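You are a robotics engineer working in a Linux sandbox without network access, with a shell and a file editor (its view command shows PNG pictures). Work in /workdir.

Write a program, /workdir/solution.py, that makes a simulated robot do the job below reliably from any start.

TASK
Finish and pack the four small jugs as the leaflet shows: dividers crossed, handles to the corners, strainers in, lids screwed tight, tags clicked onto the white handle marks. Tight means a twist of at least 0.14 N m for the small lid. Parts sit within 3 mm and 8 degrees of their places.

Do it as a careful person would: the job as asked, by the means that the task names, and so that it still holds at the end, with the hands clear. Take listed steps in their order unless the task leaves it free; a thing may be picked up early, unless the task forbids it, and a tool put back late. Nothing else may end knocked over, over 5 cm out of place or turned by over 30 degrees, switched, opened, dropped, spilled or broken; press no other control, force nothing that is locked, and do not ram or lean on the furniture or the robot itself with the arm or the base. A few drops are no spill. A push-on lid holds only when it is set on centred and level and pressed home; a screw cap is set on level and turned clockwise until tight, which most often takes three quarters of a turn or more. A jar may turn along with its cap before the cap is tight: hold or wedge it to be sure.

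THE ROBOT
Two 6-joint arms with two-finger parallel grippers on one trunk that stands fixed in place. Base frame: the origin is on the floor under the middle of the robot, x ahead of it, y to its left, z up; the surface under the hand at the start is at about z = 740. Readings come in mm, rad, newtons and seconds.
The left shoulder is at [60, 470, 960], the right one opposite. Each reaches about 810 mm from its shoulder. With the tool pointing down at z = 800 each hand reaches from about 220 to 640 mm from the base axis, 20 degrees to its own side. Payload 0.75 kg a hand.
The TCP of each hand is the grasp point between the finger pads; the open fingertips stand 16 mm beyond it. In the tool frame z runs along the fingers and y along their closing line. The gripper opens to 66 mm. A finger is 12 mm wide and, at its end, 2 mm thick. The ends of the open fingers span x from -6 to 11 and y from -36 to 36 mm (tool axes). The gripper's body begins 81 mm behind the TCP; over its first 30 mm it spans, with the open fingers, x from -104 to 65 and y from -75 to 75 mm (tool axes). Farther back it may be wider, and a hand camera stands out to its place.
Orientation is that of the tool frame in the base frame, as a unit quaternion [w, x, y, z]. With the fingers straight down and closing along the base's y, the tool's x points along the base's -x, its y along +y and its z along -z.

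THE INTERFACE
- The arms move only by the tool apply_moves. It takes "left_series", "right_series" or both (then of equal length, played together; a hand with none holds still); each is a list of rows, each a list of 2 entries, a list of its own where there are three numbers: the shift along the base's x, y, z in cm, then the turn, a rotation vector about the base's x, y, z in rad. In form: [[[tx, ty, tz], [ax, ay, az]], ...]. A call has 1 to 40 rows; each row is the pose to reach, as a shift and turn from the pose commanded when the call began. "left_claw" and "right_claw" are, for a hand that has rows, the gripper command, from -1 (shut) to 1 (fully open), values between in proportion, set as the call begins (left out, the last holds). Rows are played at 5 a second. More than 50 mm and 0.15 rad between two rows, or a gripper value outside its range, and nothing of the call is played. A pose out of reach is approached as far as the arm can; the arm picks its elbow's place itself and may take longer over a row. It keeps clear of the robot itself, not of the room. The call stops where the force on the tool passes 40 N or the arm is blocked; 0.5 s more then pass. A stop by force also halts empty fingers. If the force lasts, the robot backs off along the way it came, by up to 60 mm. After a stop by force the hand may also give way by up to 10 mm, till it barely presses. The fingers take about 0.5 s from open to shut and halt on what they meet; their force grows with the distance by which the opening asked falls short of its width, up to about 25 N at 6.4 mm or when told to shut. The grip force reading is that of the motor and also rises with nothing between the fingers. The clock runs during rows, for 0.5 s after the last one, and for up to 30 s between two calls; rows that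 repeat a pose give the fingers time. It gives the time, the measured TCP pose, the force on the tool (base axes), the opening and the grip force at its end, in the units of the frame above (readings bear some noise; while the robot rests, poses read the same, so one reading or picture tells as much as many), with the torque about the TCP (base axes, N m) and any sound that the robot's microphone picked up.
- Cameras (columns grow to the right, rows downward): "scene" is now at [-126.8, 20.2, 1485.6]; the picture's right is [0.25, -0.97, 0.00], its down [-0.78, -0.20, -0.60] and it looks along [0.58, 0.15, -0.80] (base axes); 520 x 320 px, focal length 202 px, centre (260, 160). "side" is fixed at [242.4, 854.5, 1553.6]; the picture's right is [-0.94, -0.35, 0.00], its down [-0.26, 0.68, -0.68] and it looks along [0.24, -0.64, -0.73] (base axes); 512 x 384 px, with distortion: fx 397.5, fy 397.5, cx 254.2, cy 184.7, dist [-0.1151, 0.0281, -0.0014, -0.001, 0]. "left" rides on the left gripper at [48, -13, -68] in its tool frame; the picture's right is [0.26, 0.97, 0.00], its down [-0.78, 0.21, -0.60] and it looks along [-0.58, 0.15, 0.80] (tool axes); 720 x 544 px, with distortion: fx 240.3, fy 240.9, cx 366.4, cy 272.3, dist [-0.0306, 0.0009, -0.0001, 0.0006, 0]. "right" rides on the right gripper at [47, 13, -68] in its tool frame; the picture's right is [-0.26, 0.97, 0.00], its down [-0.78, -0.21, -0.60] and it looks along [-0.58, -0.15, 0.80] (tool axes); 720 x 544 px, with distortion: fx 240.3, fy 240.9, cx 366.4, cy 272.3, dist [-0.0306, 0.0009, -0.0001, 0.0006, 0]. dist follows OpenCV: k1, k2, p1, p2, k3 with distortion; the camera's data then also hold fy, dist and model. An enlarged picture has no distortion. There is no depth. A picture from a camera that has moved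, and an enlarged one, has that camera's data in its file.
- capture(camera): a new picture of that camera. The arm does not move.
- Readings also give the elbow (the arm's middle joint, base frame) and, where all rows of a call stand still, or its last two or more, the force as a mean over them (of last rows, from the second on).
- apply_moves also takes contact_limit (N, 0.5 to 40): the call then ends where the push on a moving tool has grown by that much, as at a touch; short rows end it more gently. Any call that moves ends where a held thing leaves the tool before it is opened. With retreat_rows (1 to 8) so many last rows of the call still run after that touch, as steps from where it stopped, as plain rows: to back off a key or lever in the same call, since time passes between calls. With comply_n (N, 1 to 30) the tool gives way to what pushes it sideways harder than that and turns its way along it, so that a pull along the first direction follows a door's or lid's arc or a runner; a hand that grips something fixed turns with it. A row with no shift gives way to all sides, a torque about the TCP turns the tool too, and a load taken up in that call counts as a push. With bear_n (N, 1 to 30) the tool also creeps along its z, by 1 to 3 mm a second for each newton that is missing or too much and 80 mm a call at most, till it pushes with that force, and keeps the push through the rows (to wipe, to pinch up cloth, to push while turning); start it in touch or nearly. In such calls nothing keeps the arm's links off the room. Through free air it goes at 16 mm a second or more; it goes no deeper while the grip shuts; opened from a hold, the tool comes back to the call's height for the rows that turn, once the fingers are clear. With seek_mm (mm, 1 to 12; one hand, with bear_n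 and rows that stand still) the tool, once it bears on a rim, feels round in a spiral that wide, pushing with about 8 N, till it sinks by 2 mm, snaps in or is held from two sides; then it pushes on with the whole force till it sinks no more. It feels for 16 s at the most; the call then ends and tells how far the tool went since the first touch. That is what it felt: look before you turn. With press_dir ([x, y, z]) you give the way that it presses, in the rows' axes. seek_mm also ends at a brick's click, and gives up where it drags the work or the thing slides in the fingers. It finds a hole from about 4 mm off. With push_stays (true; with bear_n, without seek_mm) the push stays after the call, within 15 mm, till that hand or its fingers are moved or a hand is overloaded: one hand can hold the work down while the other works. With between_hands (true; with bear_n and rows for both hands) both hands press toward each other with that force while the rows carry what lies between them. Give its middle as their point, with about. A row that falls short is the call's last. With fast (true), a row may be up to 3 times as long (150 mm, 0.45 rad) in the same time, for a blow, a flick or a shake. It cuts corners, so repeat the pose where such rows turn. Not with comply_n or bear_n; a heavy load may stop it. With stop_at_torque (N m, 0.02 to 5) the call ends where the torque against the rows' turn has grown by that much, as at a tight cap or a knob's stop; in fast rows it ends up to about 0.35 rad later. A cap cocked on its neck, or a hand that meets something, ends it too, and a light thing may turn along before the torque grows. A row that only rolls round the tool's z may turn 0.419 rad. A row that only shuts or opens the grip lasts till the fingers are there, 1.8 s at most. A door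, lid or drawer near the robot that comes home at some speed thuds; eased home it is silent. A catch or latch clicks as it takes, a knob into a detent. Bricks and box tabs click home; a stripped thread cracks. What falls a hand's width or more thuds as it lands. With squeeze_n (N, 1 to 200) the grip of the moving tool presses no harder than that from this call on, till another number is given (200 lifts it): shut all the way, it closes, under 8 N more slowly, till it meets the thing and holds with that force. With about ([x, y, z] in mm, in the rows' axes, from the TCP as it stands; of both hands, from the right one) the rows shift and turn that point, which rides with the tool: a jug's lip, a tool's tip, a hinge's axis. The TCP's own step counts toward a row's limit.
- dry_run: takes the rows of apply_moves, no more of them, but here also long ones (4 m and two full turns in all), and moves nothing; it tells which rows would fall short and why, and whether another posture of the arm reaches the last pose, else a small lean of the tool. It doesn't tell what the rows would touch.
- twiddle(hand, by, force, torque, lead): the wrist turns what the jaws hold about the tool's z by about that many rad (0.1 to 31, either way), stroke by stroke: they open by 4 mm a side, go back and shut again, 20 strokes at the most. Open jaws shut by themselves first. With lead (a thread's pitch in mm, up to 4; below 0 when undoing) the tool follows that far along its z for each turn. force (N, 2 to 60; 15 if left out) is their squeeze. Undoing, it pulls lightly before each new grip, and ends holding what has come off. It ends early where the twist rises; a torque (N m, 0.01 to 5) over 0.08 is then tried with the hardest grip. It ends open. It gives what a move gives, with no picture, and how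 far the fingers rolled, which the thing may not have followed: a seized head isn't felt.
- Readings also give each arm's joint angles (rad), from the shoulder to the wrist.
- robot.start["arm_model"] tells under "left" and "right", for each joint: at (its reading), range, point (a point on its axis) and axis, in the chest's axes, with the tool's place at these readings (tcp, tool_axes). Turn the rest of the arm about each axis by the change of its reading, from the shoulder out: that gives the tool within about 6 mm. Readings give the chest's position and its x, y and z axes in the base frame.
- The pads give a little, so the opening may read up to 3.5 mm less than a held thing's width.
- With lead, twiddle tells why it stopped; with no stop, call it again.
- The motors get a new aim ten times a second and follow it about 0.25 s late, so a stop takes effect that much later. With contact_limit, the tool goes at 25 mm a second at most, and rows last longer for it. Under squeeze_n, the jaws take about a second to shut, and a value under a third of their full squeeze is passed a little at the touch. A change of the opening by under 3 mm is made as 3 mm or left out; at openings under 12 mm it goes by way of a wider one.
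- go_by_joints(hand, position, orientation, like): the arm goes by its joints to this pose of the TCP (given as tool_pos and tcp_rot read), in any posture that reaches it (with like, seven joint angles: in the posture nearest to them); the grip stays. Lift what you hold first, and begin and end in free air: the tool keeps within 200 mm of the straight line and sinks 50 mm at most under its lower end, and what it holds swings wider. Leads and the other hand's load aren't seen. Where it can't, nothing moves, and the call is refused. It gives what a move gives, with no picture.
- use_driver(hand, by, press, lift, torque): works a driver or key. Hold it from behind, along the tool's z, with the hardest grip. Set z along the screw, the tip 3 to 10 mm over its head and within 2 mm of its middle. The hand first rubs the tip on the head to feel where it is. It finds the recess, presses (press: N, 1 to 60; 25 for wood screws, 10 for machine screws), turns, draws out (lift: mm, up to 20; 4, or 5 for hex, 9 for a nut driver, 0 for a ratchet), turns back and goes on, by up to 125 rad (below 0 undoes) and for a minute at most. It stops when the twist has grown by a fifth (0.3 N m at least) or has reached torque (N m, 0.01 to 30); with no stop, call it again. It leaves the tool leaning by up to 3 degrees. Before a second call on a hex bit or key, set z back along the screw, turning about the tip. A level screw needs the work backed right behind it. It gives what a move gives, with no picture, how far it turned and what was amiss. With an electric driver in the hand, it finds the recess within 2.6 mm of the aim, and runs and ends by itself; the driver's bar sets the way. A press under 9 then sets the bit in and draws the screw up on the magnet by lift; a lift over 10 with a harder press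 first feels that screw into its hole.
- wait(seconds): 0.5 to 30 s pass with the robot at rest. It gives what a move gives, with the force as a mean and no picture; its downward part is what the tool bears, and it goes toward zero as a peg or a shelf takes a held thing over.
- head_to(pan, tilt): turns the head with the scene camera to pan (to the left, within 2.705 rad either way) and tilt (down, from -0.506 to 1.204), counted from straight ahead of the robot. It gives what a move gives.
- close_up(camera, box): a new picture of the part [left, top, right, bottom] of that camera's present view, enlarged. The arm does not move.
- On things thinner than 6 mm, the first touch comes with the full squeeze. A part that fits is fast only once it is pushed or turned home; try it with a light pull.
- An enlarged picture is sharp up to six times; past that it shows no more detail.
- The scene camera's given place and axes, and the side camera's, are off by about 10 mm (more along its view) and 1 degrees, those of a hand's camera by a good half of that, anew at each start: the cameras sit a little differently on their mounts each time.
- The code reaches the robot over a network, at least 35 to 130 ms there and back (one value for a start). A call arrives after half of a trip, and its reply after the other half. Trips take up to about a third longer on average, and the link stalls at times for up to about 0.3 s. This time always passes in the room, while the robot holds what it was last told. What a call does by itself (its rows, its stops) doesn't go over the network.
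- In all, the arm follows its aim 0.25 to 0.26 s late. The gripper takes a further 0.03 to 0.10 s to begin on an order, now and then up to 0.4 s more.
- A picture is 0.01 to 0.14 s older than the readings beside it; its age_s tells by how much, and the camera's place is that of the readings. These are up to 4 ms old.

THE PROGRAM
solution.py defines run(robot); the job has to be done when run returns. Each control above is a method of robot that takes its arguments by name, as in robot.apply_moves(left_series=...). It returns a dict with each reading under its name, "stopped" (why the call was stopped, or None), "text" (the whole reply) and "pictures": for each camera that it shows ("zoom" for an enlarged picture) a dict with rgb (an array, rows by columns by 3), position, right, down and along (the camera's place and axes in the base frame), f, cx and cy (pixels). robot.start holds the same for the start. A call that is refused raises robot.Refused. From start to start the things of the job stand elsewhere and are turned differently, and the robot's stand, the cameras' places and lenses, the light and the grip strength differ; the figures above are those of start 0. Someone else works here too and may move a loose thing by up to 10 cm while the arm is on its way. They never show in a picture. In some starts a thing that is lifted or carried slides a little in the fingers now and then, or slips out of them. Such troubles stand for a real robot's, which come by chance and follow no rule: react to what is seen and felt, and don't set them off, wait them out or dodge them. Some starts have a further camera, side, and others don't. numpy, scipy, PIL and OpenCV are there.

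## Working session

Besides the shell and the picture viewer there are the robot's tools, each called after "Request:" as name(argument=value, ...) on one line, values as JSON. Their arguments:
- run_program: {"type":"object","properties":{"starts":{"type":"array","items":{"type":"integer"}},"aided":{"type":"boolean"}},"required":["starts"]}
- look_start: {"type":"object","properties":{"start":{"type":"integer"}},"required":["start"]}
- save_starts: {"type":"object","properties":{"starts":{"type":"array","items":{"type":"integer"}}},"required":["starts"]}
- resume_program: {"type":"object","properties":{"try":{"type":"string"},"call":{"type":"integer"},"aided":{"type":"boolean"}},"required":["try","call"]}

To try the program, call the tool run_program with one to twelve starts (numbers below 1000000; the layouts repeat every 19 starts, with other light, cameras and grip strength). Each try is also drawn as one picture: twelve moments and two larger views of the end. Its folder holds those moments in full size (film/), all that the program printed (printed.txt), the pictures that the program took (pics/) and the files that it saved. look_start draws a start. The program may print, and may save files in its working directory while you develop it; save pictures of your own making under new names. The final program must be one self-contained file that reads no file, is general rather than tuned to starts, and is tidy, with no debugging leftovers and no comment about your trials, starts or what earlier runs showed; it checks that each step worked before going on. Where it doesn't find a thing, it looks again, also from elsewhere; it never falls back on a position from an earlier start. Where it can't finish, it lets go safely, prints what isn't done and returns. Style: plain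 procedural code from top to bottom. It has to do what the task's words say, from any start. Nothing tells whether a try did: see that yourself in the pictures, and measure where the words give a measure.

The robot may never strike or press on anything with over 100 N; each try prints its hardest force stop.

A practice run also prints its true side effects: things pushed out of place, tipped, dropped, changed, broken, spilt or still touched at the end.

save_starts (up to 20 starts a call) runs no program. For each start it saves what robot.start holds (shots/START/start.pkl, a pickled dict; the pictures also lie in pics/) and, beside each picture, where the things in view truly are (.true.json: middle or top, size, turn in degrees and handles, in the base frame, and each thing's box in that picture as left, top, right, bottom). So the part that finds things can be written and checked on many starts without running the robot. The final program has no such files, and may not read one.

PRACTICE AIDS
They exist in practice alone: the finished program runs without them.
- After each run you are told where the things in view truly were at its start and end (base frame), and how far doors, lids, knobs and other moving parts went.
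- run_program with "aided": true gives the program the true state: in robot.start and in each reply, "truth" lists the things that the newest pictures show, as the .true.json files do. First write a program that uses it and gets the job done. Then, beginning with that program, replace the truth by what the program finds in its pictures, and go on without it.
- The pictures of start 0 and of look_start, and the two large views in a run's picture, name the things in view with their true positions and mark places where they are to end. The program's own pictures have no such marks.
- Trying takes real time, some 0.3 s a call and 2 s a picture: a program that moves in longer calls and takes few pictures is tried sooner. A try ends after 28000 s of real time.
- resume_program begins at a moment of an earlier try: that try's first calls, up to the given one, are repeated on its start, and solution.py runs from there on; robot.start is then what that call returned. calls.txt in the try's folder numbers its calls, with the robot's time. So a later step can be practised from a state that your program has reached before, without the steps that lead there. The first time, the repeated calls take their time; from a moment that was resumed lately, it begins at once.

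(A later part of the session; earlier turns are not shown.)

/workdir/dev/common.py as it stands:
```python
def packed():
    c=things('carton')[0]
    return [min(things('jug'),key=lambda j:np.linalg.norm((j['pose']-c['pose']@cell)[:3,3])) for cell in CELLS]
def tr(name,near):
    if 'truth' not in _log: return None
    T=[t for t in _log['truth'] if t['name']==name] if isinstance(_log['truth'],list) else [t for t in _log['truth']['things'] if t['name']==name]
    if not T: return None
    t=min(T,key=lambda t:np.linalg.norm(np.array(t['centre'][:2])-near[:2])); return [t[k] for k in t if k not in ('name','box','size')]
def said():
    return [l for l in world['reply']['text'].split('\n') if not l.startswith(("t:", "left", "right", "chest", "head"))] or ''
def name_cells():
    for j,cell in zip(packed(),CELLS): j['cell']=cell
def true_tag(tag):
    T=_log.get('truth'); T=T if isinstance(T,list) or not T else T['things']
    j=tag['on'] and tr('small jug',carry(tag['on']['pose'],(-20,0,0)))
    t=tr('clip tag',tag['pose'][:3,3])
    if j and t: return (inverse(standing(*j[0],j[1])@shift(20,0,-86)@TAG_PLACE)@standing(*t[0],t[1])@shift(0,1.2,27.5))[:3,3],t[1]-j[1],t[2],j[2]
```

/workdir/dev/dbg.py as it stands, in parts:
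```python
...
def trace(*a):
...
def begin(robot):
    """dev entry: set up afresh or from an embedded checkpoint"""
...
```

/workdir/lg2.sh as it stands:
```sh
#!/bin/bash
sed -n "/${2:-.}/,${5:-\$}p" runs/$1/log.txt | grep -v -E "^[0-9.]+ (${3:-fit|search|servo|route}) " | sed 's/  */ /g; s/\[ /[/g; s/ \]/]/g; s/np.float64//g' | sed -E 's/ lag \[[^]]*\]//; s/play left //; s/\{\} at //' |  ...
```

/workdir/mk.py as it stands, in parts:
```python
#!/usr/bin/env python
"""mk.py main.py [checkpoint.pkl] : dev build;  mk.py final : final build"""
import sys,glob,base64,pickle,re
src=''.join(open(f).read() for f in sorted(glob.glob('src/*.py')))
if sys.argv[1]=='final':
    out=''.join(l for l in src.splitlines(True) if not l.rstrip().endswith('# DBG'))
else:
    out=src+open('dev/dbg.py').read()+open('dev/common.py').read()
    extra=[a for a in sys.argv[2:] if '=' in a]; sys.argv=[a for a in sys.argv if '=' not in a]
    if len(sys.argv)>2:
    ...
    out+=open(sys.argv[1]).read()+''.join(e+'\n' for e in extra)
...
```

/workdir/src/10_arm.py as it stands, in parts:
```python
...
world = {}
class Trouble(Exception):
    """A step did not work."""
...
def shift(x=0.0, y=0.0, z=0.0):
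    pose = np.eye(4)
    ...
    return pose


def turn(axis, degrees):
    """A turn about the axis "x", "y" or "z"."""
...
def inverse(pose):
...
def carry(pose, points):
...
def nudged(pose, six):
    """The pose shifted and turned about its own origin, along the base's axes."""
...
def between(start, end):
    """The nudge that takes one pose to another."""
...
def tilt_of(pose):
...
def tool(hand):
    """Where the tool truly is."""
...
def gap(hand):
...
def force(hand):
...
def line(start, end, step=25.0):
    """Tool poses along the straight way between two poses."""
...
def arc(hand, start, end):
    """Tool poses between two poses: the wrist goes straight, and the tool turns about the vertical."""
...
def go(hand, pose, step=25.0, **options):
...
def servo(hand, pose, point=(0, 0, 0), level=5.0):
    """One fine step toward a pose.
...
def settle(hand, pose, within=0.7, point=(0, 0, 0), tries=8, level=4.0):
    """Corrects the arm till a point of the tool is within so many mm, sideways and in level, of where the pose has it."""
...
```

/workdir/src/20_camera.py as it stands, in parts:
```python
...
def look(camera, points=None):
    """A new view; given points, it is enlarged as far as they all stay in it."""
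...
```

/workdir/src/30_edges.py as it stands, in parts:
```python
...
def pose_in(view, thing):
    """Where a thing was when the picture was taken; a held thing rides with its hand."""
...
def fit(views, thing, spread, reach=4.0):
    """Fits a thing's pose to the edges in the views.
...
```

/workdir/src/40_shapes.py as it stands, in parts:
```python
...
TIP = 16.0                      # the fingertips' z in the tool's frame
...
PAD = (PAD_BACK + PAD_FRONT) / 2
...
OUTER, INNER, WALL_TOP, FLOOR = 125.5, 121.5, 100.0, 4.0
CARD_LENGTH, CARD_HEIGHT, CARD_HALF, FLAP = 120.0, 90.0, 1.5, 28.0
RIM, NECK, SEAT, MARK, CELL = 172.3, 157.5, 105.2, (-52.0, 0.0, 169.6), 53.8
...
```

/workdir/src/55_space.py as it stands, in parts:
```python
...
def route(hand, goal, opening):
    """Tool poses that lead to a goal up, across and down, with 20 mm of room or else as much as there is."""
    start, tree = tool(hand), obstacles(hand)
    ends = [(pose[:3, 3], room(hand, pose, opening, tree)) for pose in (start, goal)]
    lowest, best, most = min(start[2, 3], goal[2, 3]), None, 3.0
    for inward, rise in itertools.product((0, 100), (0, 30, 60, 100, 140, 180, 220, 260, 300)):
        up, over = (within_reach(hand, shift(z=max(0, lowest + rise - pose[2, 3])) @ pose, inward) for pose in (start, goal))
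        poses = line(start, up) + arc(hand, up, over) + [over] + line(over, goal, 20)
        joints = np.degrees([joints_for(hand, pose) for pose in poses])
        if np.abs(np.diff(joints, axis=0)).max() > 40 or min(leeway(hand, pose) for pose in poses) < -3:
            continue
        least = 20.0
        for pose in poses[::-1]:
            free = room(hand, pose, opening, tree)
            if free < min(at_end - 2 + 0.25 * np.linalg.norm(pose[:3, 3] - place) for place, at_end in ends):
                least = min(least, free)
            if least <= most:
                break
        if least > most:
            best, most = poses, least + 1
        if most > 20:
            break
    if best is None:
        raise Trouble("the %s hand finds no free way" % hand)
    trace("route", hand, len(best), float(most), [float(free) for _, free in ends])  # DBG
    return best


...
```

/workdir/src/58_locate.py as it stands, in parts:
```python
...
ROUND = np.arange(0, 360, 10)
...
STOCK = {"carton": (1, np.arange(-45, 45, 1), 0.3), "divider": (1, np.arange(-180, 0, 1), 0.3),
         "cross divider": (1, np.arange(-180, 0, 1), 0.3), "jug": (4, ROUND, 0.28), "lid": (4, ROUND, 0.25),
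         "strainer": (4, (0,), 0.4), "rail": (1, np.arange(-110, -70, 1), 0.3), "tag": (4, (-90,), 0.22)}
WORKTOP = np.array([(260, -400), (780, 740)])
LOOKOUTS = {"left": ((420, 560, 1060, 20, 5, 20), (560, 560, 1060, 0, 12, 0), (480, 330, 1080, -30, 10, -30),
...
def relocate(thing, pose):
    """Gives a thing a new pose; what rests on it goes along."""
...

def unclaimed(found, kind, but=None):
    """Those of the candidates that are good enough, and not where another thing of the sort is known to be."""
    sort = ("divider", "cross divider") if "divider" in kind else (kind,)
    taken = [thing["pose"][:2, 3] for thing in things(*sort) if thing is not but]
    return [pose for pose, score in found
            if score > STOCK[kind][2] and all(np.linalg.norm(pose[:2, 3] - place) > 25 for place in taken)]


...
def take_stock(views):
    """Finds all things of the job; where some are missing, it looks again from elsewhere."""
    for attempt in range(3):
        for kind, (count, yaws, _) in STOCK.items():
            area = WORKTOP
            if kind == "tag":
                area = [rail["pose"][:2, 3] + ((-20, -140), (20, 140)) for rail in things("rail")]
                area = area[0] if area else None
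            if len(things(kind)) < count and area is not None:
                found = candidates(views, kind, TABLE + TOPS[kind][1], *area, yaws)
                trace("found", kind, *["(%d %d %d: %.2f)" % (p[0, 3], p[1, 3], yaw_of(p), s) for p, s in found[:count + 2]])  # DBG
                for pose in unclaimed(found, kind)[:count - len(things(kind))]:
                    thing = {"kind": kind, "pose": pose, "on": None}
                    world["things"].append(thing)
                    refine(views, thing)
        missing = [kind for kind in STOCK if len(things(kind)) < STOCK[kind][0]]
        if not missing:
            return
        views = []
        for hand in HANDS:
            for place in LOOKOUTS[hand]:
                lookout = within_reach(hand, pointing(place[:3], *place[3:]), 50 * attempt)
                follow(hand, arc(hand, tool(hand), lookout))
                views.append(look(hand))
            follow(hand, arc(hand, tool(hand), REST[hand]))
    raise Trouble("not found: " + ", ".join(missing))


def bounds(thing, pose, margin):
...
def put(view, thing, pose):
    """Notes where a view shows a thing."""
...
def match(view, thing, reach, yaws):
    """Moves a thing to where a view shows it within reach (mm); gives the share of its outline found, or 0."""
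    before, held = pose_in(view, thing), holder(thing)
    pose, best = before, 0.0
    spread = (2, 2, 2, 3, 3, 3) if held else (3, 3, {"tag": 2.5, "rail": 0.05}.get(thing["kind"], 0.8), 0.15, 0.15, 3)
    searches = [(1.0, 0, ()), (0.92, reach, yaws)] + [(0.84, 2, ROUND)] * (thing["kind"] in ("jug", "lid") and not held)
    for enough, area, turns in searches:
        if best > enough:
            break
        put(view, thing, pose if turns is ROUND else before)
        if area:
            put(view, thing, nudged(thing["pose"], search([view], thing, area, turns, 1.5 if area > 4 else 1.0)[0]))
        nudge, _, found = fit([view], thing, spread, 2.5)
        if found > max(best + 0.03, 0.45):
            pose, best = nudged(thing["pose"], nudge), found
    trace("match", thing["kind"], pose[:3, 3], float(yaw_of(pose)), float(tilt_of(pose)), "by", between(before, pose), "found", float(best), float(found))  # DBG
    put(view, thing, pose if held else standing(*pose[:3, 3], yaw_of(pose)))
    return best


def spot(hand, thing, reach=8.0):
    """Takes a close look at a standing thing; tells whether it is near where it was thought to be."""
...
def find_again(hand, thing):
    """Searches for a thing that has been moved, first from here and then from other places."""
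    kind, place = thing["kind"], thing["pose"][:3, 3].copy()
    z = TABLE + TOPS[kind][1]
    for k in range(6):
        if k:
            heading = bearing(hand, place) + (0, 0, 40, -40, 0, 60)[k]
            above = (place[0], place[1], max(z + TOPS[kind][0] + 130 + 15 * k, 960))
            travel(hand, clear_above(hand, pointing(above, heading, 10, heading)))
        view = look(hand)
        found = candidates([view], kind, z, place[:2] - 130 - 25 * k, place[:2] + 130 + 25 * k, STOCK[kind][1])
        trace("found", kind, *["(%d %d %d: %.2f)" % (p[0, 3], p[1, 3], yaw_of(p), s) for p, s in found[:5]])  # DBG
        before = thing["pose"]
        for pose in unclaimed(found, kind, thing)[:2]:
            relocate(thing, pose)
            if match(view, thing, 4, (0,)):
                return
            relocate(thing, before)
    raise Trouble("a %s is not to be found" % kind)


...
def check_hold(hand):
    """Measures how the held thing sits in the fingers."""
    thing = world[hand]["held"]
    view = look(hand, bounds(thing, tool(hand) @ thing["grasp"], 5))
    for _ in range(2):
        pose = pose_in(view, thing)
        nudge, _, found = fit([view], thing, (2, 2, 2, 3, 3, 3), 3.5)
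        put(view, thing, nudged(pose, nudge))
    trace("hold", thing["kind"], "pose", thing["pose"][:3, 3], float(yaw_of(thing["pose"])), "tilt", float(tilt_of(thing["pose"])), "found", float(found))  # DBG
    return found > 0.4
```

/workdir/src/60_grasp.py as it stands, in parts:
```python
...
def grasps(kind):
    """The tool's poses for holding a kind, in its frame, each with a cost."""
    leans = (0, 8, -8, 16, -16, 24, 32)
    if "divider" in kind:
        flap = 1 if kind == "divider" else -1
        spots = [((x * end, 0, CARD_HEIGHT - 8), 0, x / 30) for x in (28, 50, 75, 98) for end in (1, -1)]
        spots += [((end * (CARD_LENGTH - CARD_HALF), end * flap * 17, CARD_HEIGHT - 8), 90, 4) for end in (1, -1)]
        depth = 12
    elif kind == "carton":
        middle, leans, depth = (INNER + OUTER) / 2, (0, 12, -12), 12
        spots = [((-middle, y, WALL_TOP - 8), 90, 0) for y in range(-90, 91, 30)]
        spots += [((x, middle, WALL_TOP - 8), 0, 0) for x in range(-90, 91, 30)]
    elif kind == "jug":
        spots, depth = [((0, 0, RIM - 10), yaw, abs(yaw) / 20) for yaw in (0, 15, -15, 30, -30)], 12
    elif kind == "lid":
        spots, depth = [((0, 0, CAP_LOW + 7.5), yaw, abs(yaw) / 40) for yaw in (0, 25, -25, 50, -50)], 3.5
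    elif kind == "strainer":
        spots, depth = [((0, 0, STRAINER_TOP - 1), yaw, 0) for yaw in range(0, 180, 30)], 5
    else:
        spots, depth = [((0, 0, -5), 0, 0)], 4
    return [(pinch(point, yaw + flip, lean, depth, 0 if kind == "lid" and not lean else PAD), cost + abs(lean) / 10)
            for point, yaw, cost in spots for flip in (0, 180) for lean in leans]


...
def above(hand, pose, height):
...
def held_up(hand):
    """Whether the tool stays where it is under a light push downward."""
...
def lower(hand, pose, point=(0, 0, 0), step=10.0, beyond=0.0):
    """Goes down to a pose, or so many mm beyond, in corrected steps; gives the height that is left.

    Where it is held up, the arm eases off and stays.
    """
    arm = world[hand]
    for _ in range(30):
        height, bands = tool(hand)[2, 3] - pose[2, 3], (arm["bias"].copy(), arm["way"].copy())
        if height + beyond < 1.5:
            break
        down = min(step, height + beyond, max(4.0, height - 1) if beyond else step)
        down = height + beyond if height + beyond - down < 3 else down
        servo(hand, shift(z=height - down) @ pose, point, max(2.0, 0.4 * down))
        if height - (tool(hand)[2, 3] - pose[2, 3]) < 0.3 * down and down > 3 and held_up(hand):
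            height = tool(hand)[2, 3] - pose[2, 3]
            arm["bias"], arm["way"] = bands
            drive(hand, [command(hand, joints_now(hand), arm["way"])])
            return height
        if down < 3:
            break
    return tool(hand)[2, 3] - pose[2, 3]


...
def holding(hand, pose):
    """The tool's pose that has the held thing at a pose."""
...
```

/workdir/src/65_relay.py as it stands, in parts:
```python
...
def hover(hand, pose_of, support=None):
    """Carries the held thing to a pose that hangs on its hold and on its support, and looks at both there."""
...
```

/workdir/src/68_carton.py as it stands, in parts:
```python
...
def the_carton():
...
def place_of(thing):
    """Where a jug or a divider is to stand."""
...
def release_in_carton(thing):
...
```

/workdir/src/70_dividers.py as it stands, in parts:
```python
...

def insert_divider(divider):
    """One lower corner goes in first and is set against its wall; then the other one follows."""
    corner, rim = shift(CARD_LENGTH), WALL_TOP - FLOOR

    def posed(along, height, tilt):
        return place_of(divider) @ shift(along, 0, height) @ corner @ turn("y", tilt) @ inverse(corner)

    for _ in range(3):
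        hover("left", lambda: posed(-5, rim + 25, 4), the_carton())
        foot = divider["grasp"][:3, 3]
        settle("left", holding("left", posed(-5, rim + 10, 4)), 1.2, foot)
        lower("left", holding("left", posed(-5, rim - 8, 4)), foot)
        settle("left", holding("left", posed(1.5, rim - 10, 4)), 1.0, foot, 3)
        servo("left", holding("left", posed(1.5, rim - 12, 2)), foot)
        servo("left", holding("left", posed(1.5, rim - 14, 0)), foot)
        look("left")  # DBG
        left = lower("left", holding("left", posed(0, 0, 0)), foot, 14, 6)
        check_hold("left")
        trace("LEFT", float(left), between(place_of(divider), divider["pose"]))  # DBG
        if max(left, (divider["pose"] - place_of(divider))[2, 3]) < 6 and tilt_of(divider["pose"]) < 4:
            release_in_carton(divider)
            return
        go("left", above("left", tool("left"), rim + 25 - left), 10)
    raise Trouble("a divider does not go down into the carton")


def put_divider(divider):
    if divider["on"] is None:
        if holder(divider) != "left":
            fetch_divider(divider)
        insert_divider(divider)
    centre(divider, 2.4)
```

```bash
cd /workdir && ./lg2.sh 047_start6 'STEP 19 ' 'fit|search|servo|route' 240 | sed -n '96,200p' | grep -v "^[0-9.]* [0-9] \[.*\] F.*gap 20.[0-9]* [0-9.]* $" | head -90
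```

```text
1636.1 PUSH [1.7 -1.2 3.5] [-0.02 0.72 9.78] False
1637.2 PUSH [2.8 -1.2 2.2] [0.55 -0.48 5.77] False
1638.2 PUSH [-1.4 0.8 1.7] [0.28 -0.86 2.02] False
1639.3 PUSH [-3.4 1.8 2.7] [-0.02 -0.64 -1.4] False
1640.3 PUSH [4. -1.8 9.9] [-2.25 1.88 -2.41] False
1641.4 PUSH [1.8 0.6 9.3] [-2.45 0.67 -2.72] False
1642.4 PUSH [3.3 -1.7 11.2] [-0.8 0.39 -2.51] False
1643.7 PUSH [-3. 3.4 13.4] [0.02 -0.12 -10.1] False
1646.6 4 {'squeeze_n': 200, 'left_claw': (-1.0)} at [549.56 294.09 913.31] F [4.0, -1.6, 1.5] M [-0.06, 0.01, 0.03] gap 20.20 31.60 
1647.6 PUSH [10.4 -4.3 2.1] [-0.99 1.11 -9.49] False
1650.8 PUSH [-3.2 1.5 0.5] [0.8 0.59 -7.63] False
1657.5 PUSH [-8.3 3.7 -0.7] [1.03 -1.46 -7.85] False
1664.6 PUSH [-7.6 3. 0.4] [-2.32 -0.44 -8.26] False
1671.5 PUSH [-7.5 4.4 -0.1] [-0.32 0.58 -6.22] False
1672.5 TROUBLE a tag does not click
1675.3 4 {'left_claw': (0.030303030303030276)} at [542.47 284.35 916.69] F [-3.1, 1.6, -0.4] M [0.0, -0.18, -0.03] gap 34.00 0.00 
1677.7 9 [541.75 279.95 975.14] F [2.3, 0.5, -5.0] M [0.0, -0.23, -0.03] gap 34.00 0.00 
1678.8 2 [541.77 279.92 975.75] F [1.2, -0.4, -4.2] M [-0.02, -0.14, -0.05] gap 34.00 0.00 
1681.0 play right 2 [250.61 -442.48 1021.63] F [4.8, 0.7, 0.4] M [0.04, -0.18, 0.02] gap 33.80 0.00 
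1681.0 PICK left tag 3.80 [-3.42 0. 7.] lean 0.00 yaw -0.00
1683.1 7 {'left_claw': 0.030303030303030276} at [548.29 292.95 981.84] F [-12.6, 3.7, -4.0] M [0.01, -0.17, 0.03] gap 34.00 0.00 
1683.1 view 237 left
1683.1 match tag [548.15 293.1 914.16] -137.13 0.01 by [2.28 1.81 3.22 -0.01 -0.01 -0.87] found 0.71 0.71
1685.0 4 [549.68 294.53 951.59] F [2.0, -0.8, 4.2] M [0.16, 0.16, -0.02] gap 34.00 0.10 
1685.0 view 238 left
1685.0 match tag [548.63 292.65 914.85] -137.03 0.00 by [0.48 -0.45 0.69 -0. -0. 0.1] found 0.79 0.79
1686.5 3 [551.5 294.69 940.4] F [1.8, -0.7, 3.1] M [0.0, 0.17, 0.02] gap 34.00 0.10 
1687.8 3 [550.47 296.23 928.21] F [3.9, -1.2, 3.1] M [-0.03, 0.22, 0.0] gap 34.00 0.10 
1688.8 2 [551.43 294.88 923.74] F [0.6, -1.0, 2.8] M [0.16, 0.12, -0.02] gap 34.00 0.00 
1689.9 2 [551.27 294.76 921.33] F [2.7, -1.3, 2.4] M [0.06, 0.17, 0.02] gap 34.00 0.00 
1689.9 AT tag [0.14 -0.23 -0.52 -0.11 -0.26 -0.07]
1692.2 4 {'squeeze_n': 14.0, 'left_claw': (-1.0)} at [550.77 294.51 920.07] F [1.0, -0.8, 3.1] M [-0.03, 0.12, 0.0] gap 20.60 11.40 
1693.6 4 {'squeeze_n': 200, 'left_claw': (-1.0)} at [550.72 294.63 920.03] F [-1.4, 0.6, 2.9] M [-0.06, -0.02, 0.05] gap 20.20 32.30 
1696.7 PUSH [-7.5 1.8 5.6] [-2.59 -0.57 -3.29] False
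1697.8 PUSH [3.5 -1.1 10.3] [-2.73 0.35 -3.38] False
1698.8 PUSH [3.5 -0.8 14.2] [-0.41 0.32 -3.63] False
1699.9 PUSH [-6. 3.2 11.9] [-0.25 -0.03 -3.68] False
1700.9 2 [552.76 298.27 918.14] F [-1.4, 0.2, 15.7] M [0.03, 0.28, 0.0] gap 20.20 31.30 ['heard: snap']
1700.9 PUSH [-1.4 0.2 15.7] [0.7 0.2 -4.25] True
1702.4 HOME [1.82 -0.09 -3.86]
1704.0 4 {'left_claw': (0.030303030303030276)} at [552.97 300.48 918.11] F [-4.5, 2.2, -1.1] M [-0.1, -0.14, 0.01] gap 34.00 0.00 
1706.3 8 [554.03 302.59 968.26] F [0.7, -0.6, -4.4] M [-0.02, -0.21, 0.05] gap 34.00 0.00 
1706.3 view 239 left
1706.3 match jug [509.1 257.13 744.83] -137.01 0.01 by [-4.5 -3.76 -0.24 -0.01 0. -0.87] found 0.86 0.86
1706.3 RESULT jug [-4.98 -4.64 -0.22 -0. 0. -1.14] TRUE (array([120.82454449, -126.29383608, 0.4]), 88.0, 0, 0)
1706.3 checkpoint s20 call 1130
1706.3 STEP 20 tag 4 real 1230 cpu 179
1706.3 PLAN tag [461.45 -176.78 808.49] inf
1711.0 17 [262.02 520.35 1084.85] F [3.9, 1.2, 1.8] M [0.03, -0.14, 0.05] gap 34.00 0.10 
1711.0 PICK right tag 5.43 [-6.6 0. 5.59] lean 16.00 yaw -0.00
1715.8 play right 20 {'right_claw': 0.030303030303030276} at [455.8 -166.35 876.95] F [-9.2, -7.1, -0.4] M [0.21, -0.05, 0.02] gap 33.80 0.00 
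1715.8 view 240 right
1715.8 match tag [461.38 -176.3 809.2] -89.66 0.01 by [-0.07 0.48 0.71 -0. 0.01 0.04] found 0.87 0.87
1717.6 play right 4 [461.49 -170.57 845.09] F [1.3, 0.9, 2.5] M [-0.07, 0.17, -0.03] gap 33.80 0.10 
1717.6 view 241 right
1717.6 match tag [461.46 -176.41 809.12] -89.72 0.01 by [0.09 -0.11 -0.08 0. 0.01 -0.06] found 0.91 0.91
1719.2 play right 3 [461.53 -170.29 833.29] F [1.1, 2.1, 2.1] M [-0.08, 0.18, -0.02] gap 33.80 0.00 
1720.5 play right 3 [461.97 -169.97 823.41] F [1.1, 0.2, 2.8] M [-0.09, 0.18, -0.05] gap 33.80 0.10 
1721.8 play right 3 [459.37 -170.97 811.93] F [-2.4, -1.7, 1.4] M [-0.08, 0.05, 0.01] gap 33.80 0.00 
1721.8 AT tag [-2.06 -1.16 -2.79 -0.14 0.58 0.11]
1724.1 play right 4 {'squeeze_n': 14.0, 'right_claw': (-1.0)} at [461.29 -171.72 812.05] F [-3.6, -4.6, 1.5] M [0.1, -0.21, 0.07] gap 20.80 12.30 
1725.7 play right 5 [462.79 -170.8 849.94] F [0.4, 1.5, -5.2] M [0.15, -0.14, 0.04] gap 20.80 12.50 
1731.8 play right 26 [450.38 -33.2 906.61] F [-9.3, -8.2, -0.9] M [-0.07, 0.16, 0.01] gap 20.80 11.90 
1734.0 play right 7 [469.96 -26.28 875.88] F [-0.4, 0.5, 1.8] M [-0.15, 0.1, 0.02] gap 20.80 12.10 
1734.0 view 242 right
1734.0 hold tag pose [469.33 -21.75 871.25] 89.51 tilt 2.67 found 0.89
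```

```bash
cd /workdir && ./lg2.sh 047_start8 'STEP 7 ' 'fit|search|servo' 260 | head -40; echo; ./lg2.sh 047_start8 'STEP 6 ' 'fit|search|servo' 200 | sed -n '12,24p'; tail -3 runs/047_start8/calls.txt | cut -c1-300
```

```text
416.7 STEP 7 jug 3 real 329 cpu 87
416.7 PICK left jug 0.00 [3.42 0. 166.3] lean 0.00 yaw 180.00
416.7 route left 27 21.00 [30.0, 30.0]
424.1 24 {'left_claw': 1.0} at [372.42 593.49 980.44] F [5.4, 1.9, 1.4] M [-0.12, 0.18, 0.0] gap 66.00 0.00 
425.5 4 {'left_claw': 1.0} at [365.84 608.27 980.69] F [-1.4, -0.7, 0.4] M [0.06, 0.1, -0.04] gap 66.00 0.10 
425.5 view 73 left
425.5 match jug [369.8 609.13 741.01] 32.09 0.16 by [0.63 0.63 0.43 0.16 0.04 0.57] found 0.86 0.86
427.4 4 [374.39 612.03 954.02] F [0.1, 0.2, 3.3] M [-0.12, 0.16, 0.05] gap 66.00 0.00 
427.4 view 74 left
427.4 match jug [370.07 608.98 740.71] 32.06 0.09 by [0.27 -0.15 -0.29 0.08 0.01 -0.03] found 0.81 0.82
429.8 3 [373.03 611.17 938.48] F [1.2, 0.0, 2.7] M [-0.11, 0.15, -0.03] gap 66.00 0.00 
431.0 3 [373.2 608.72 928.92] F [1.3, 0.4, 2.0] M [-0.01, 0.2, 0.0] gap 66.00 0.00 
432.2 3 [372.22 610.66 919.24] F [1.1, 0.0, 2.4] M [-0.1, 0.17, 0.05] gap 66.00 0.10 
433.5 3 [372.73 611.17 906.48] F [0.3, 0.1, 4.1] M [-0.08, 0.07, -0.02] gap 66.00 0.10 
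433.5 AT jug [-0.24 0.38 -0.53 0.35 -0.12 -0.22]
435.1 4 {'squeeze_n': 200, 'left_claw': (-1.0)} at [372.27 610.82 905.02] F [2.1, 0.5, 4.6] M [0.14, 0.25, 0.06] gap 58.80 28.00 
436.8 5 [374.09 611.87 931.39] F [1.3, 0.2, -6.7] M [0.15, -0.15, -0.06] gap 57.80 25.80 
436.8 view 75 left
436.8 hold jug pose [369.69 610.54 761.3] 32.78 tilt 0.59 found 0.89
436.8 route left 23 21.00 [20.741941370857603, 28.181158221746387]
439.3 24 [373.13 612. 1014.76] F [0.8, 0.2, 1.5] M [0.02, 0.1, 0.02] gap 0.00 20.00 ['stopped in row 5 (left hand): the held thing left the tool; the commanded pose is now the measured one']
439.3 TROUBLE the left arm was stopped: stopped in row 5 (left hand): the held thing left the tool; the commanded pose is now the measured one
442.1 4 {'left_claw': (-0.2727272727272727)} at [373.35 611.92 1014.55] F [-0.2, -1.1, 2.1] M [-0.17, 0.15, 0.01] gap 24.00 0.10 ['heard: thud']
443.9 6 [374.37 612.28 1063.54] F [1.0, 0.4, -3.7] M [0.08, -0.17, -0.04] gap 24.00 0.00 
446.1 play right 2 [247.15 -442.16 1014.63] F [4.5, 0.9, 2.5] M [0.04, -0.09, -0.01] gap 24.00 0.00 
446.1 view 76 left
446.1 match jug [368.88 610.91 740.] 33.31 0.00 by [0. 0. 0. 0. 0. 0.] found 0.00 0.03
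446.1 view 77 left
446.1 found jug (476 708 -150: 0.13) (264 722 -159: 0.13) (352 708 -40: 0.13) (292 626 -89: 0.12) (400 726 0: 0.12)
446.1 route left 6 21.00 [30.0, 30.0]
449.4 7 [369.11 610.92 1057.4] F [7.2, 2.5, 2.5] M [-0.07, 0.18, 0.02] gap 24.00 0.10 
449.4 view 78 left
449.4 found jug (353 751 149: 0.14) (499 567 -50: 0.14) (435 723 0: 0.13) (451 591 130: 0.13) (255 713 -169: 0.13)
449.4 route left 9 21.00 [30.0, 30.0]
452.4 10 [368.41 610.22 1072.77] F [-5.6, -2.6, -3.3] M [0.0, -0.17, -0.09] gap 24.00 0.10 
452.4 view 79 left
452.4 found jug (528 594 159: 0.18) (468 562 -159: 0.14) (380 746 149: 0.14) (544 556 159: 0.14) (270 702 -159: 0.13)
452.4 route left 15 21.00 [30.0, 30.0]
456.8 16 [370.7 612.52 1087.6] F [-4.5, -3.2, -4.5] M [0.15, -0.12, 0.03] gap 24.00 0.00 
456.8 view 80 left

376.4 3 [580.9 425.05 920.08] F [2.2, 0.2, 1.9] M [-0.08, 0.21, 0.0] gap 66.00 0.20 
377.7 3 [580.01 425. 909.92] F [1.3, 0.1, 3.3] M [0.1, 0.19, -0.01] gap 66.00 0.00 
378.7 2 [580.66 425.14 906.08] F [1.1, 0.5, 2.7] M [-0.04, 0.22, 0.0] gap 66.00 0.10 
378.7 AT jug [-0.05 -0.13 0.44 -0.12 0.01 -0.13]
380.4 4 {'squeeze_n': 200, 'left_claw': (-1.0)} at [580.67 425.13 905.78] F [-7.4, 1.1, 1.6] M [-0.25, -0.21, -0.03] gap 58.20 27.60 
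382.0 5 [580.9 425.37 930.73] F [3.7, -0.6, -7.2] M [-0.03, -0.21, 0.02] gap 58.20 28.30 
382.0 view 66 left
382.0 hold jug pose [575.78 426.47 764.41] 12.51 tilt 0.96 found 0.84
382.0 route left 29 21.00 [23.524076184214437, 27.404213965103537]
389.3 30 [506.55 257.31 1028.27] F [14.9, -7.4, 1.9] M [0.09, 0.23, 0.03] gap 58.20 27.90 
389.3 view 67 left
389.3 hold jug pose [504.38 262.96 862.] -134.18 tilt 1.70 found 0.85
389.3 view 68 left
300 490.3 s apply_moves
301 490.4 s capture
302 495.1 s apply_moves
```

View /workdir/runs/047_start8/film.png

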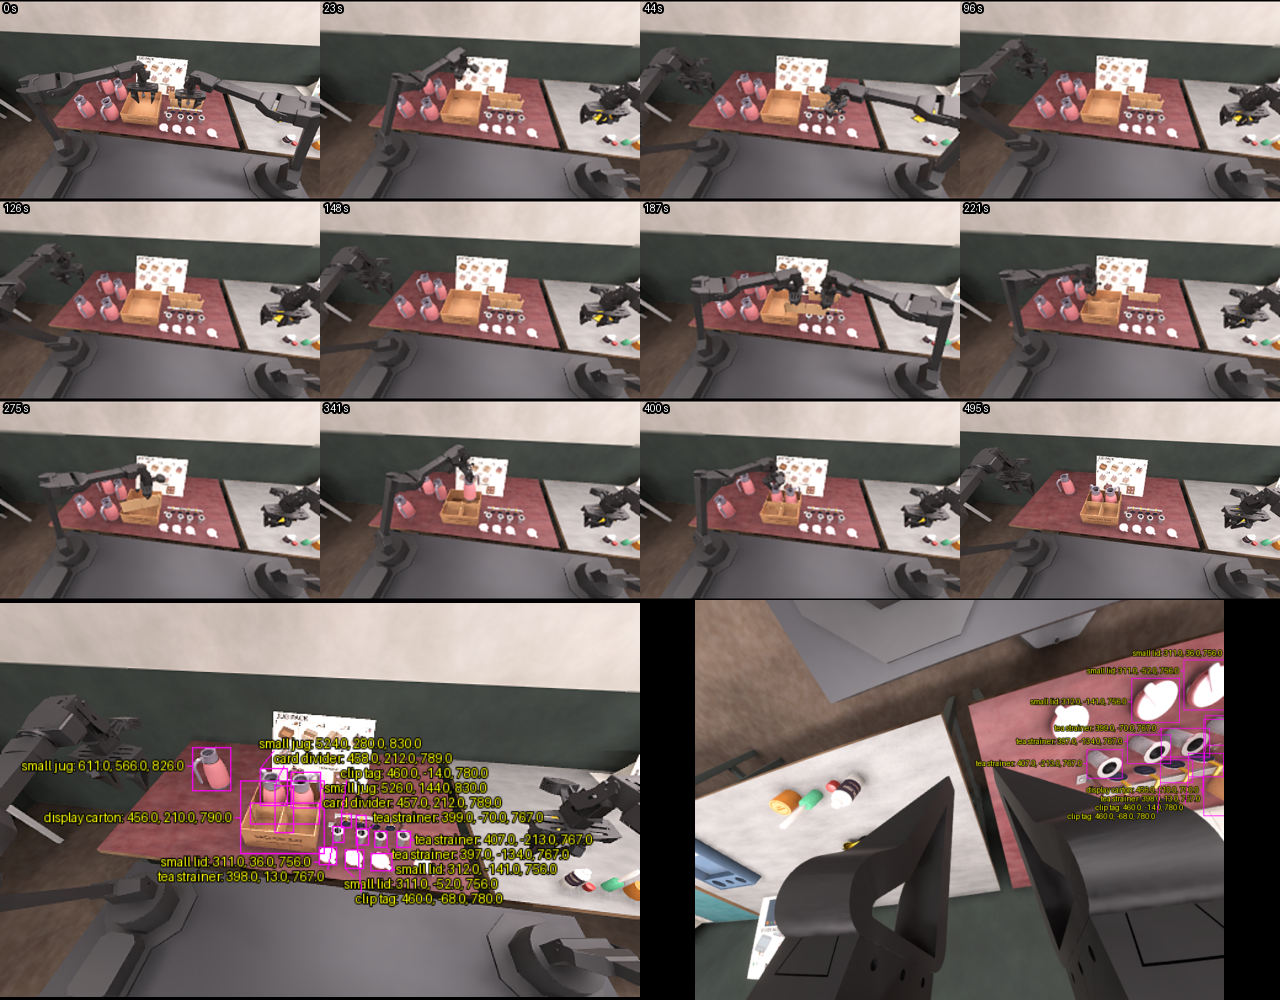

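```bash
cd /workdir && cat dev/v2cp.py dev/t_rail.py; python dev/v2cp.py 047_start8 75; cat > dev/t_slip.py <<'E'
def run(robot):
    d=begin(robot); jug=world['left']['held']
    try:
        for k in range(12):
            if k<2: world['reply']=world['robot'].wait(seconds=2)
            else: go('left',shift(z=12)@tool('left'),4)
            ok=check_hold('left')
            print(k,int(tool('left')[2,3]),gap('left'),world['reply']['left_gripper_force'],ok,np.round(inverse(jug['grasp'])[:3,3],1),round(tilt_of(jug['pose']),1),said())
    except Trouble as t:
        print(t,tool('left')[2,3]); look('left'); look('scene')
        world['reply']=world['robot'].wait(seconds=2); print(said()); look('left')
E
python mk.py dev/t_slip.py /tmp/cp.pkl
```

```text
"""v2cp.py RUN view : checkpoint from a saved view -> /tmp/cp.pkl"""
import pickle,sys,glob
run,n=sys.argv[1],int(sys.argv[2])
d=pickle.load(open('runs/%s/v%03d.pkl'%(run,n),'rb'))
calls=[int(l.split()[0]) for l in open('runs/%s/calls.txt'%run) if 'close_up' in l or 'capture' in l]
last=max(int(f[-7:-4]) for f in glob.glob('runs/%s/v[0-9]*.pkl'%run))
call=calls[len(calls)-1-(last-n)]
pickle.dump({'world':d['world'],'call':call,'n':n,'reply':d['reply']},open('/tmp/cp.pkl','wb')); print(call)
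def tt(label):
    look('right',bounds(TG,TG['pose'],10))
    trace('X',label,'h',(inverse(PL)@TG['pose'])[:3,3],'F',force('right'),'gap',gap('right'),tr('clip tag',TG['pose'][:3,3]))
def run(robot):
    global TG,PL
    begin(robot); hand='right'; rail=things('rail')[0]
    TG=thing=tag=min(things('tag'),key=lambda t:abs(t['pose'][1,3]+70)); spot(hand,tag)
    grasp=pinch((0,0,-5),0,8,4,PAD); grasp=min((g for g,_ in grasps('tag')),key=lambda g:np.abs(g[:3,:3]-(inverse(tag['pose'])@tool(hand))[:3,:3]).sum())
    sunk=9; PL=tag['pose']
    servo(hand, shift(z=sunk + 10) @ thing["pose"] @ grasp); settle(hand, shift(z=sunk + 7) @ thing["pose"] @ grasp, 1.3); lower(hand, thing["pose"] @ grasp)
    grip(hand,0,squeeze_n=5); grip(hand,0); tt('shut 5')
    shut_on(hand,tag,grasp); go(hand,shift(z=28)@tool(hand),8); tt('lifted')
    for sq in (5,9,14):
        grip(hand,0,squeeze_n=sq); grip(hand,0); check_hold(hand); tt('squeeze %d'%sq)
        def posed(h,a): return PL@shift(0,-a,h)
        legs=carry(tag['grasp'],(0,0,-14))
        servo(hand, holding(hand, posed(22, 1)), legs); settle(hand, holding(hand, posed(17, -1)), 0.9, legs, 4)
        push_down(hand,posed(0,-0.5),10,-1); tt('pushed')
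        go(hand,shift(z=28-(tag['pose']-PL)[2,3])@tool(hand),8); tt('lifted')
266
resume at call 266
2227 lines
```

Request:
resume_program(try="047_start8", call=266, aided=true)

```text
start 8: the program ran to its end; ended at 450 s after 11 calls; force stops 0; side effects: none; picture: runs/048_start8/film.png
truly, at the start (base frame, mm): display carton middle [460.0, 210.0, 790.0], turned -90.0 degrees; card divider middle [523.0, -109.0, 785.0], turned -89.0 degrees; card divider middle [600.0, -90.0, 785.0], turned -90.0 degrees; small jug middle [354.0, 425.0, 826.0], turned 0.0 degrees; tea strainer middle [398.0, 13.0, 767.0], turned -86.0 degrees; small jug middle [353.0, 601.0, 826.0], turned 32.0 degrees; tea strainer middle [399.0, -70.0, 767.0], turned -83.0 degrees; small jug middle [557.0, 422.0, 826.0], turned 12.0 degrees; tea strainer middle [397.0, -134.0, 767.0], turned -90.0 degrees; small jug middle [611.0, 566.0, 826.0], turned -22.0 degrees; tea strainer middle [407.0, -213.0, 767.0], turned -82.0 degrees; small lid middle [311.0, 36.0, 756.0], turned 38.0 degrees; clip tag middle [460.0, -14.0, 780.0], turned -90.0 degrees; small lid middle [311.0, -52.0, 756.0], turned 32.0 degrees; clip tag middle [460.0, -68.0, 780.0], turned -90.0 degrees; small lid middle [312.0, -141.0, 756.0], turned 43.0 degrees
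truly, at the end (base frame, mm): display carton middle [456.0, 210.0, 790.0], turned -89.0 degrees; card divider middle [457.0, 212.0, 789.0], turned -89.0 degrees; card divider middle [458.0, 212.0, 789.0], turned 1.0 degrees; small jug middle [526.0, 144.0, 830.0], turned 136.0 degrees; tea strainer middle [398.0, 13.0, 767.0], turned -86.0 degrees; small jug middle [334.0, 602.0, 826.0], turned 39.0 degrees; tea strainer middle [399.0, -70.0, 767.0], turned -83.0 degrees; small jug middle [524.0, 280.0, 830.0], turned -134.0 degrees; tea strainer middle [397.0, -134.0, 767.0], turned -90.0 degrees; small jug middle [611.0, 566.0, 826.0], turned -22.0 degrees; tea strainer middle [407.0, -213.0, 767.0], turned -82.0 degrees; small lid middle [311.0, 36.0, 756.0], turned 38.0 degrees; clip tag middle [460.0, -14.0, 780.0], turned -90.0 degrees; small lid middle [311.0, -52.0, 756.0], turned 32.0 degrees; clip tag middle [460.0, -68.0, 780.0], turned -90.0 degrees; small lid middle [312.0, -141.0, 756.0], turned 43.0 degrees
0 932 57.8 25.1 True [  3.2  -0.  170.2] 0.5 
1 933 57.8 25.3 True [  3.2  -0.  170.2] 0.4 
2 945 57.8 25.2 True [  3.2  -0.  170.2] 0.5 
the left arm was stopped: stopped in row 5 (left hand): the held thing left the tool; the commanded pose is now the measured one 960.250428332772
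```

```bash
cd /workdir && grep -l "left the tool" runs/*/log.txt | while read f; do echo $f; grep -B3 "play.*left the tool" $f | cut -c1-200 | grep -v "fit\|servo"| head -8; done; echo; grep -c thud runs/*/log.txt | grep -v ":0"
```

```text
runs/047_start8/log.txt
436.8 hold jug pose [369.69 610.54 761.3 ] 32.78 tilt 0.59 found 0.89
436.8 route left 23 21.00 [20.741941370857603, 28.181158221746387]
439.3 play left 24 {} at [ 373.13  612.   1014.76] lag [-41.89 456.86 -18.35   1.08   7.88 -14.11] F [0.8, 0.2, 1.5] M [0.02, 0.1, 0.02] gap 0.00 20.00 ['stopped in row 5 (left hand): the held thing l
runs/048_start8/log.txt
444.6 hold jug pose [369.94 611.3  774.97] 32.66 tilt 0.50 found 0.87
446.8 play left 5 {} at [375.25 612.43 960.25] lag [-2.05 -1.62 -5.6  -1.2   0.84 -0.18] F [-0.4, 0.3, -0.7] M [0.07, 0.12, 0.03] gap 0.00 21.50 ['stopped in row 5 (left hand): the held thing left the

runs/047_start8/log.txt:1
```

```bash
cd /workdir; ls runs | tr '\n' ' '
```

```text
002_start0 003_start0 004_start0 005_start3 005_start6 005_start8 006_start10 006_start5 007_start10 007_start11 007_start12 007_start13 008_start0 008_start6 009_start0 010_start0 011_start0 012_start0 012_start10 013_start0 014_start0 015_start10 016_start0 017_start10 018_start0 019_start0 020_start0 021_start0 022_start0 023_start0 024_start0 025_start0 026_start0 027_start0 028_start0 029_start0 030_start0 031_start0 032_start0 033_start0 034_start0 035_start0 036_start0 037_start0 038_start0 039_start0 040_start0 041_start0 042_start0 043_start0 044_start0 045_start0 046_start0 047_start0 047_start3 047_start6 047_start8 048_start8 
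```

```bash
cd /workdir && python - <<'E'
import re
def sub(f,a,b):
    s=open(f).read(); assert s.count(a)==1,(f,a,s.count(a)); open(f,'w').write(s.replace(a,b))
f='src/58_locate.py'
sub(f,'''def unclaimed(found, kind, but=None):
    """Those of the candidates that are good enough, and not where another thing of the sort is known to be."""''','''def unclaimed(found, kind, least, but=None):
    """Those of the candidates that reach a score, and are not where another thing of the sort is known to be."""''')
sub(f,'''            if score > STOCK[kind][2] and all(''','''            if score > least and all(''')
sub(f,'for kind, (count, yaws, _) in STOCK.items():','for kind, (count, yaws, least) in STOCK.items():')
sub(f,'unclaimed(found, kind)[:count','unclaimed(found, kind, least)[:count')
sub(f,'''    spread = (2, 2, 2, 3, 3, 3) if held else (3, 3, {"tag": 2.5, "rail": 0.05}.get(thing["kind"], 0.8), 0.15, 0.15, 3)
    searches = [(1.0, 0, ()), (0.92, reach, yaws)] + [(0.84, 2, ROUND)] * (thing["kind"] in ("jug", "lid") and not held)
    for enough, area, turns in searches:
        if best > enough:
            break
        put(view, thing, pose if turns is ROUND else before)
''','''    level = {"tag": 2.5, "lid": 1.6, "strainer": 1.6, "rail": 0.05}.get(thing["kind"], 0.8)
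    spread = (2, 2, 2, 3, 3, 3) if held else (3, 3, level, 0.15, 0.15, 3)
    searches = [(1.0, 0, (), 0), (0.92, reach, yaws, 0)]
    searches += [(0.6, reach, yaws, rise) for rise in (-4, 4) if thing["kind"] != "rail"]
    searches += [(0.84, 2, ROUND, 0)] * (thing["kind"] in ("jug", "lid") and not held)
    for enough, area, turns, rise in searches:
        if best > enough:
            continue
        put(view, thing, pose if turns is ROUND else shift(z=rise) @ before)
''')
sub(f,'''        for pose in unclaimed(found, kind, thing)[:2]:
            relocate(thing, pose)
            if match(view, thing, 4, (0,)):
                return
''','''        for pose in unclaimed(found, kind, 0.6 * STOCK[kind][2], thing)[:2]:
            relocate(thing, pose)
            if spot(hand, thing) > 0.55:
                return
''')
sub(f,'''    thing = world[hand]["held"]
    view = look(hand, bounds(thing, tool(hand) @ thing["grasp"], 5))
    for _ in range(2):
        pose = pose_in(view, thing)
        nudge, _, found = fit([view], thing, (2, 2, 2, 3, 3, 3), 3.5)
        put(view, thing, nudged(pose, nudge))
''','''    thing = world[hand]["held"]
    view = look(hand, bounds(thing, tool(hand) @ thing["grasp"], 8))
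    pads, before = shift(PAD, 0, TIP - 4), thing["grasp"]
    best, most = pose_in(view, thing), 0.4
    for x, z, swing in SLIDES:
        thing["grasp"] = shift(x, 0, z) @ pads @ turn("y", swing) @ inverse(pads) @ before
        for _ in range(2):
            pose = pose_in(view, thing)
            nudge, _, found = fit([view], thing, (2, 2, 2, 3, 3, 3), 3.5)
            put(view, thing, nudged(pose, nudge))
        if found > most:
            best, most = thing["pose"], found + 0.08
        if most > 0.75:
            break
    put(view, thing, best)
    found = most - 0.08  # DBG
''')
sub(f,'''    return found > 0.4
''','''    return most > 0.4
''')
sub(f,'''"""Measures how the held thing sits in the fingers."""''','''"""Measures how the held thing sits in the fingers; tells whether it shows there."""''')
sub(f,'''WORKTOP = ''','''# The ways in which a thing may have slid in the fingers: along the tool's x and z, and swung about its y.
SLIDES = ((0, 0, 0), (0, 6, 0), (0, 12, 0), (0, -6, 0), (7, 0, 0), (-7, 0, 0), (0, 0, 8), (0, 0, -8), (0, 0, 16), (0, 0, -16),
          (0, 0, 24), (0, 0, -24))
WORKTOP = ''')
f='src/60_grasp.py'
sub(f,'[((0, 0, RIM - 10), yaw,','[((0, 0, RIM - 18), yaw,')
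sub(f,'''        if height - (tool(hand)[2, 3] - pose[2, 3]) < 0.3 * down and down > 3 and held_up(hand):''','''        lagging = height - (tool(hand)[2, 3] - pose[2, 3]) < 0.3 * down and down > 3
        if force(hand)[2] > 15 or (lagging and held_up(hand)):''')
f='src/55_space.py'
sub(f,'poses = line(start, up) + arc(hand, up, over)','poses = line(start, up, 10 if world[hand]["held"] else 25) + arc(hand, up, over)')
f='src/70_dividers.py'
s=open(f).read(); a=s.index('def insert_divider'); b=s.index('def put_divider')
s=s[:a]+'''def insert_divider(divider):
    """One lower corner goes in first and pushes its wall a little toward the left arm; then the other one follows."""
    rim = WALL_TOP - FLOOR
    end = np.sign(carry(inverse(place_of(divider)), world["left"]["shoulder"])[0])
    corner = shift(end * CARD_LENGTH)

    def posed(along, height, tilt):
        return place_of(divider) @ shift(end * along, 0, height) @ corner @ turn("y", end * tilt) @ inverse(corner)

    for _ in range(3):
        hover("left", lambda: posed(-8, rim + 25, 5), the_carton())
        foot = divider["grasp"][:3, 3]
        settle("left", holding("left", posed(-8, rim + 10, 5)), 1.2, foot)
        left = lower("left", holding("left", posed(-8, rim - 10, 5)), foot) + rim - 10
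        if left < rim - 5:
            settle("left", holding("left", posed(7, rim - 10, 5)), 1.5, foot, 3)
            if not spot("left", the_carton(), 14):
                raise Trouble("the carton is not to be seen")
            past = (inverse(posed(0, rim - 10, 5)) @ divider["pose"] @ corner)[0, 3] - end * (INNER + 1)
            trace("PAST", float(past))  # DBG
            divider["grasp"] = divider["grasp"] @ shift(-past)
            settle("left", holding("left", posed(1, rim - 10, 5)), 1.0, foot, 3)
            servo("left", holding("left", posed(1, rim - 12, 2.5)), foot)
            servo("left", holding("left", posed(1, rim - 14, 0)), foot)
            look("left")  # DBG
            left = lower("left", holding("left", posed(0, 0, 0)), foot, 14, 6)
        check_hold("left")
        trace("LEFT", float(left), between(place_of(divider), divider["pose"]))  # DBG
        if max(left, (divider["pose"] - place_of(divider))[2, 3]) < 6 and tilt_of(divider["pose"]) < 4:
            release_in_carton(divider)
            return
        go("left", above("left", tool("left"), rim + 25 - left), 10)
    raise Trouble("a divider does not go down into the carton")


'''+s[b:]
open(f,'w').write(s)
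E
```

```text
(no output)
```

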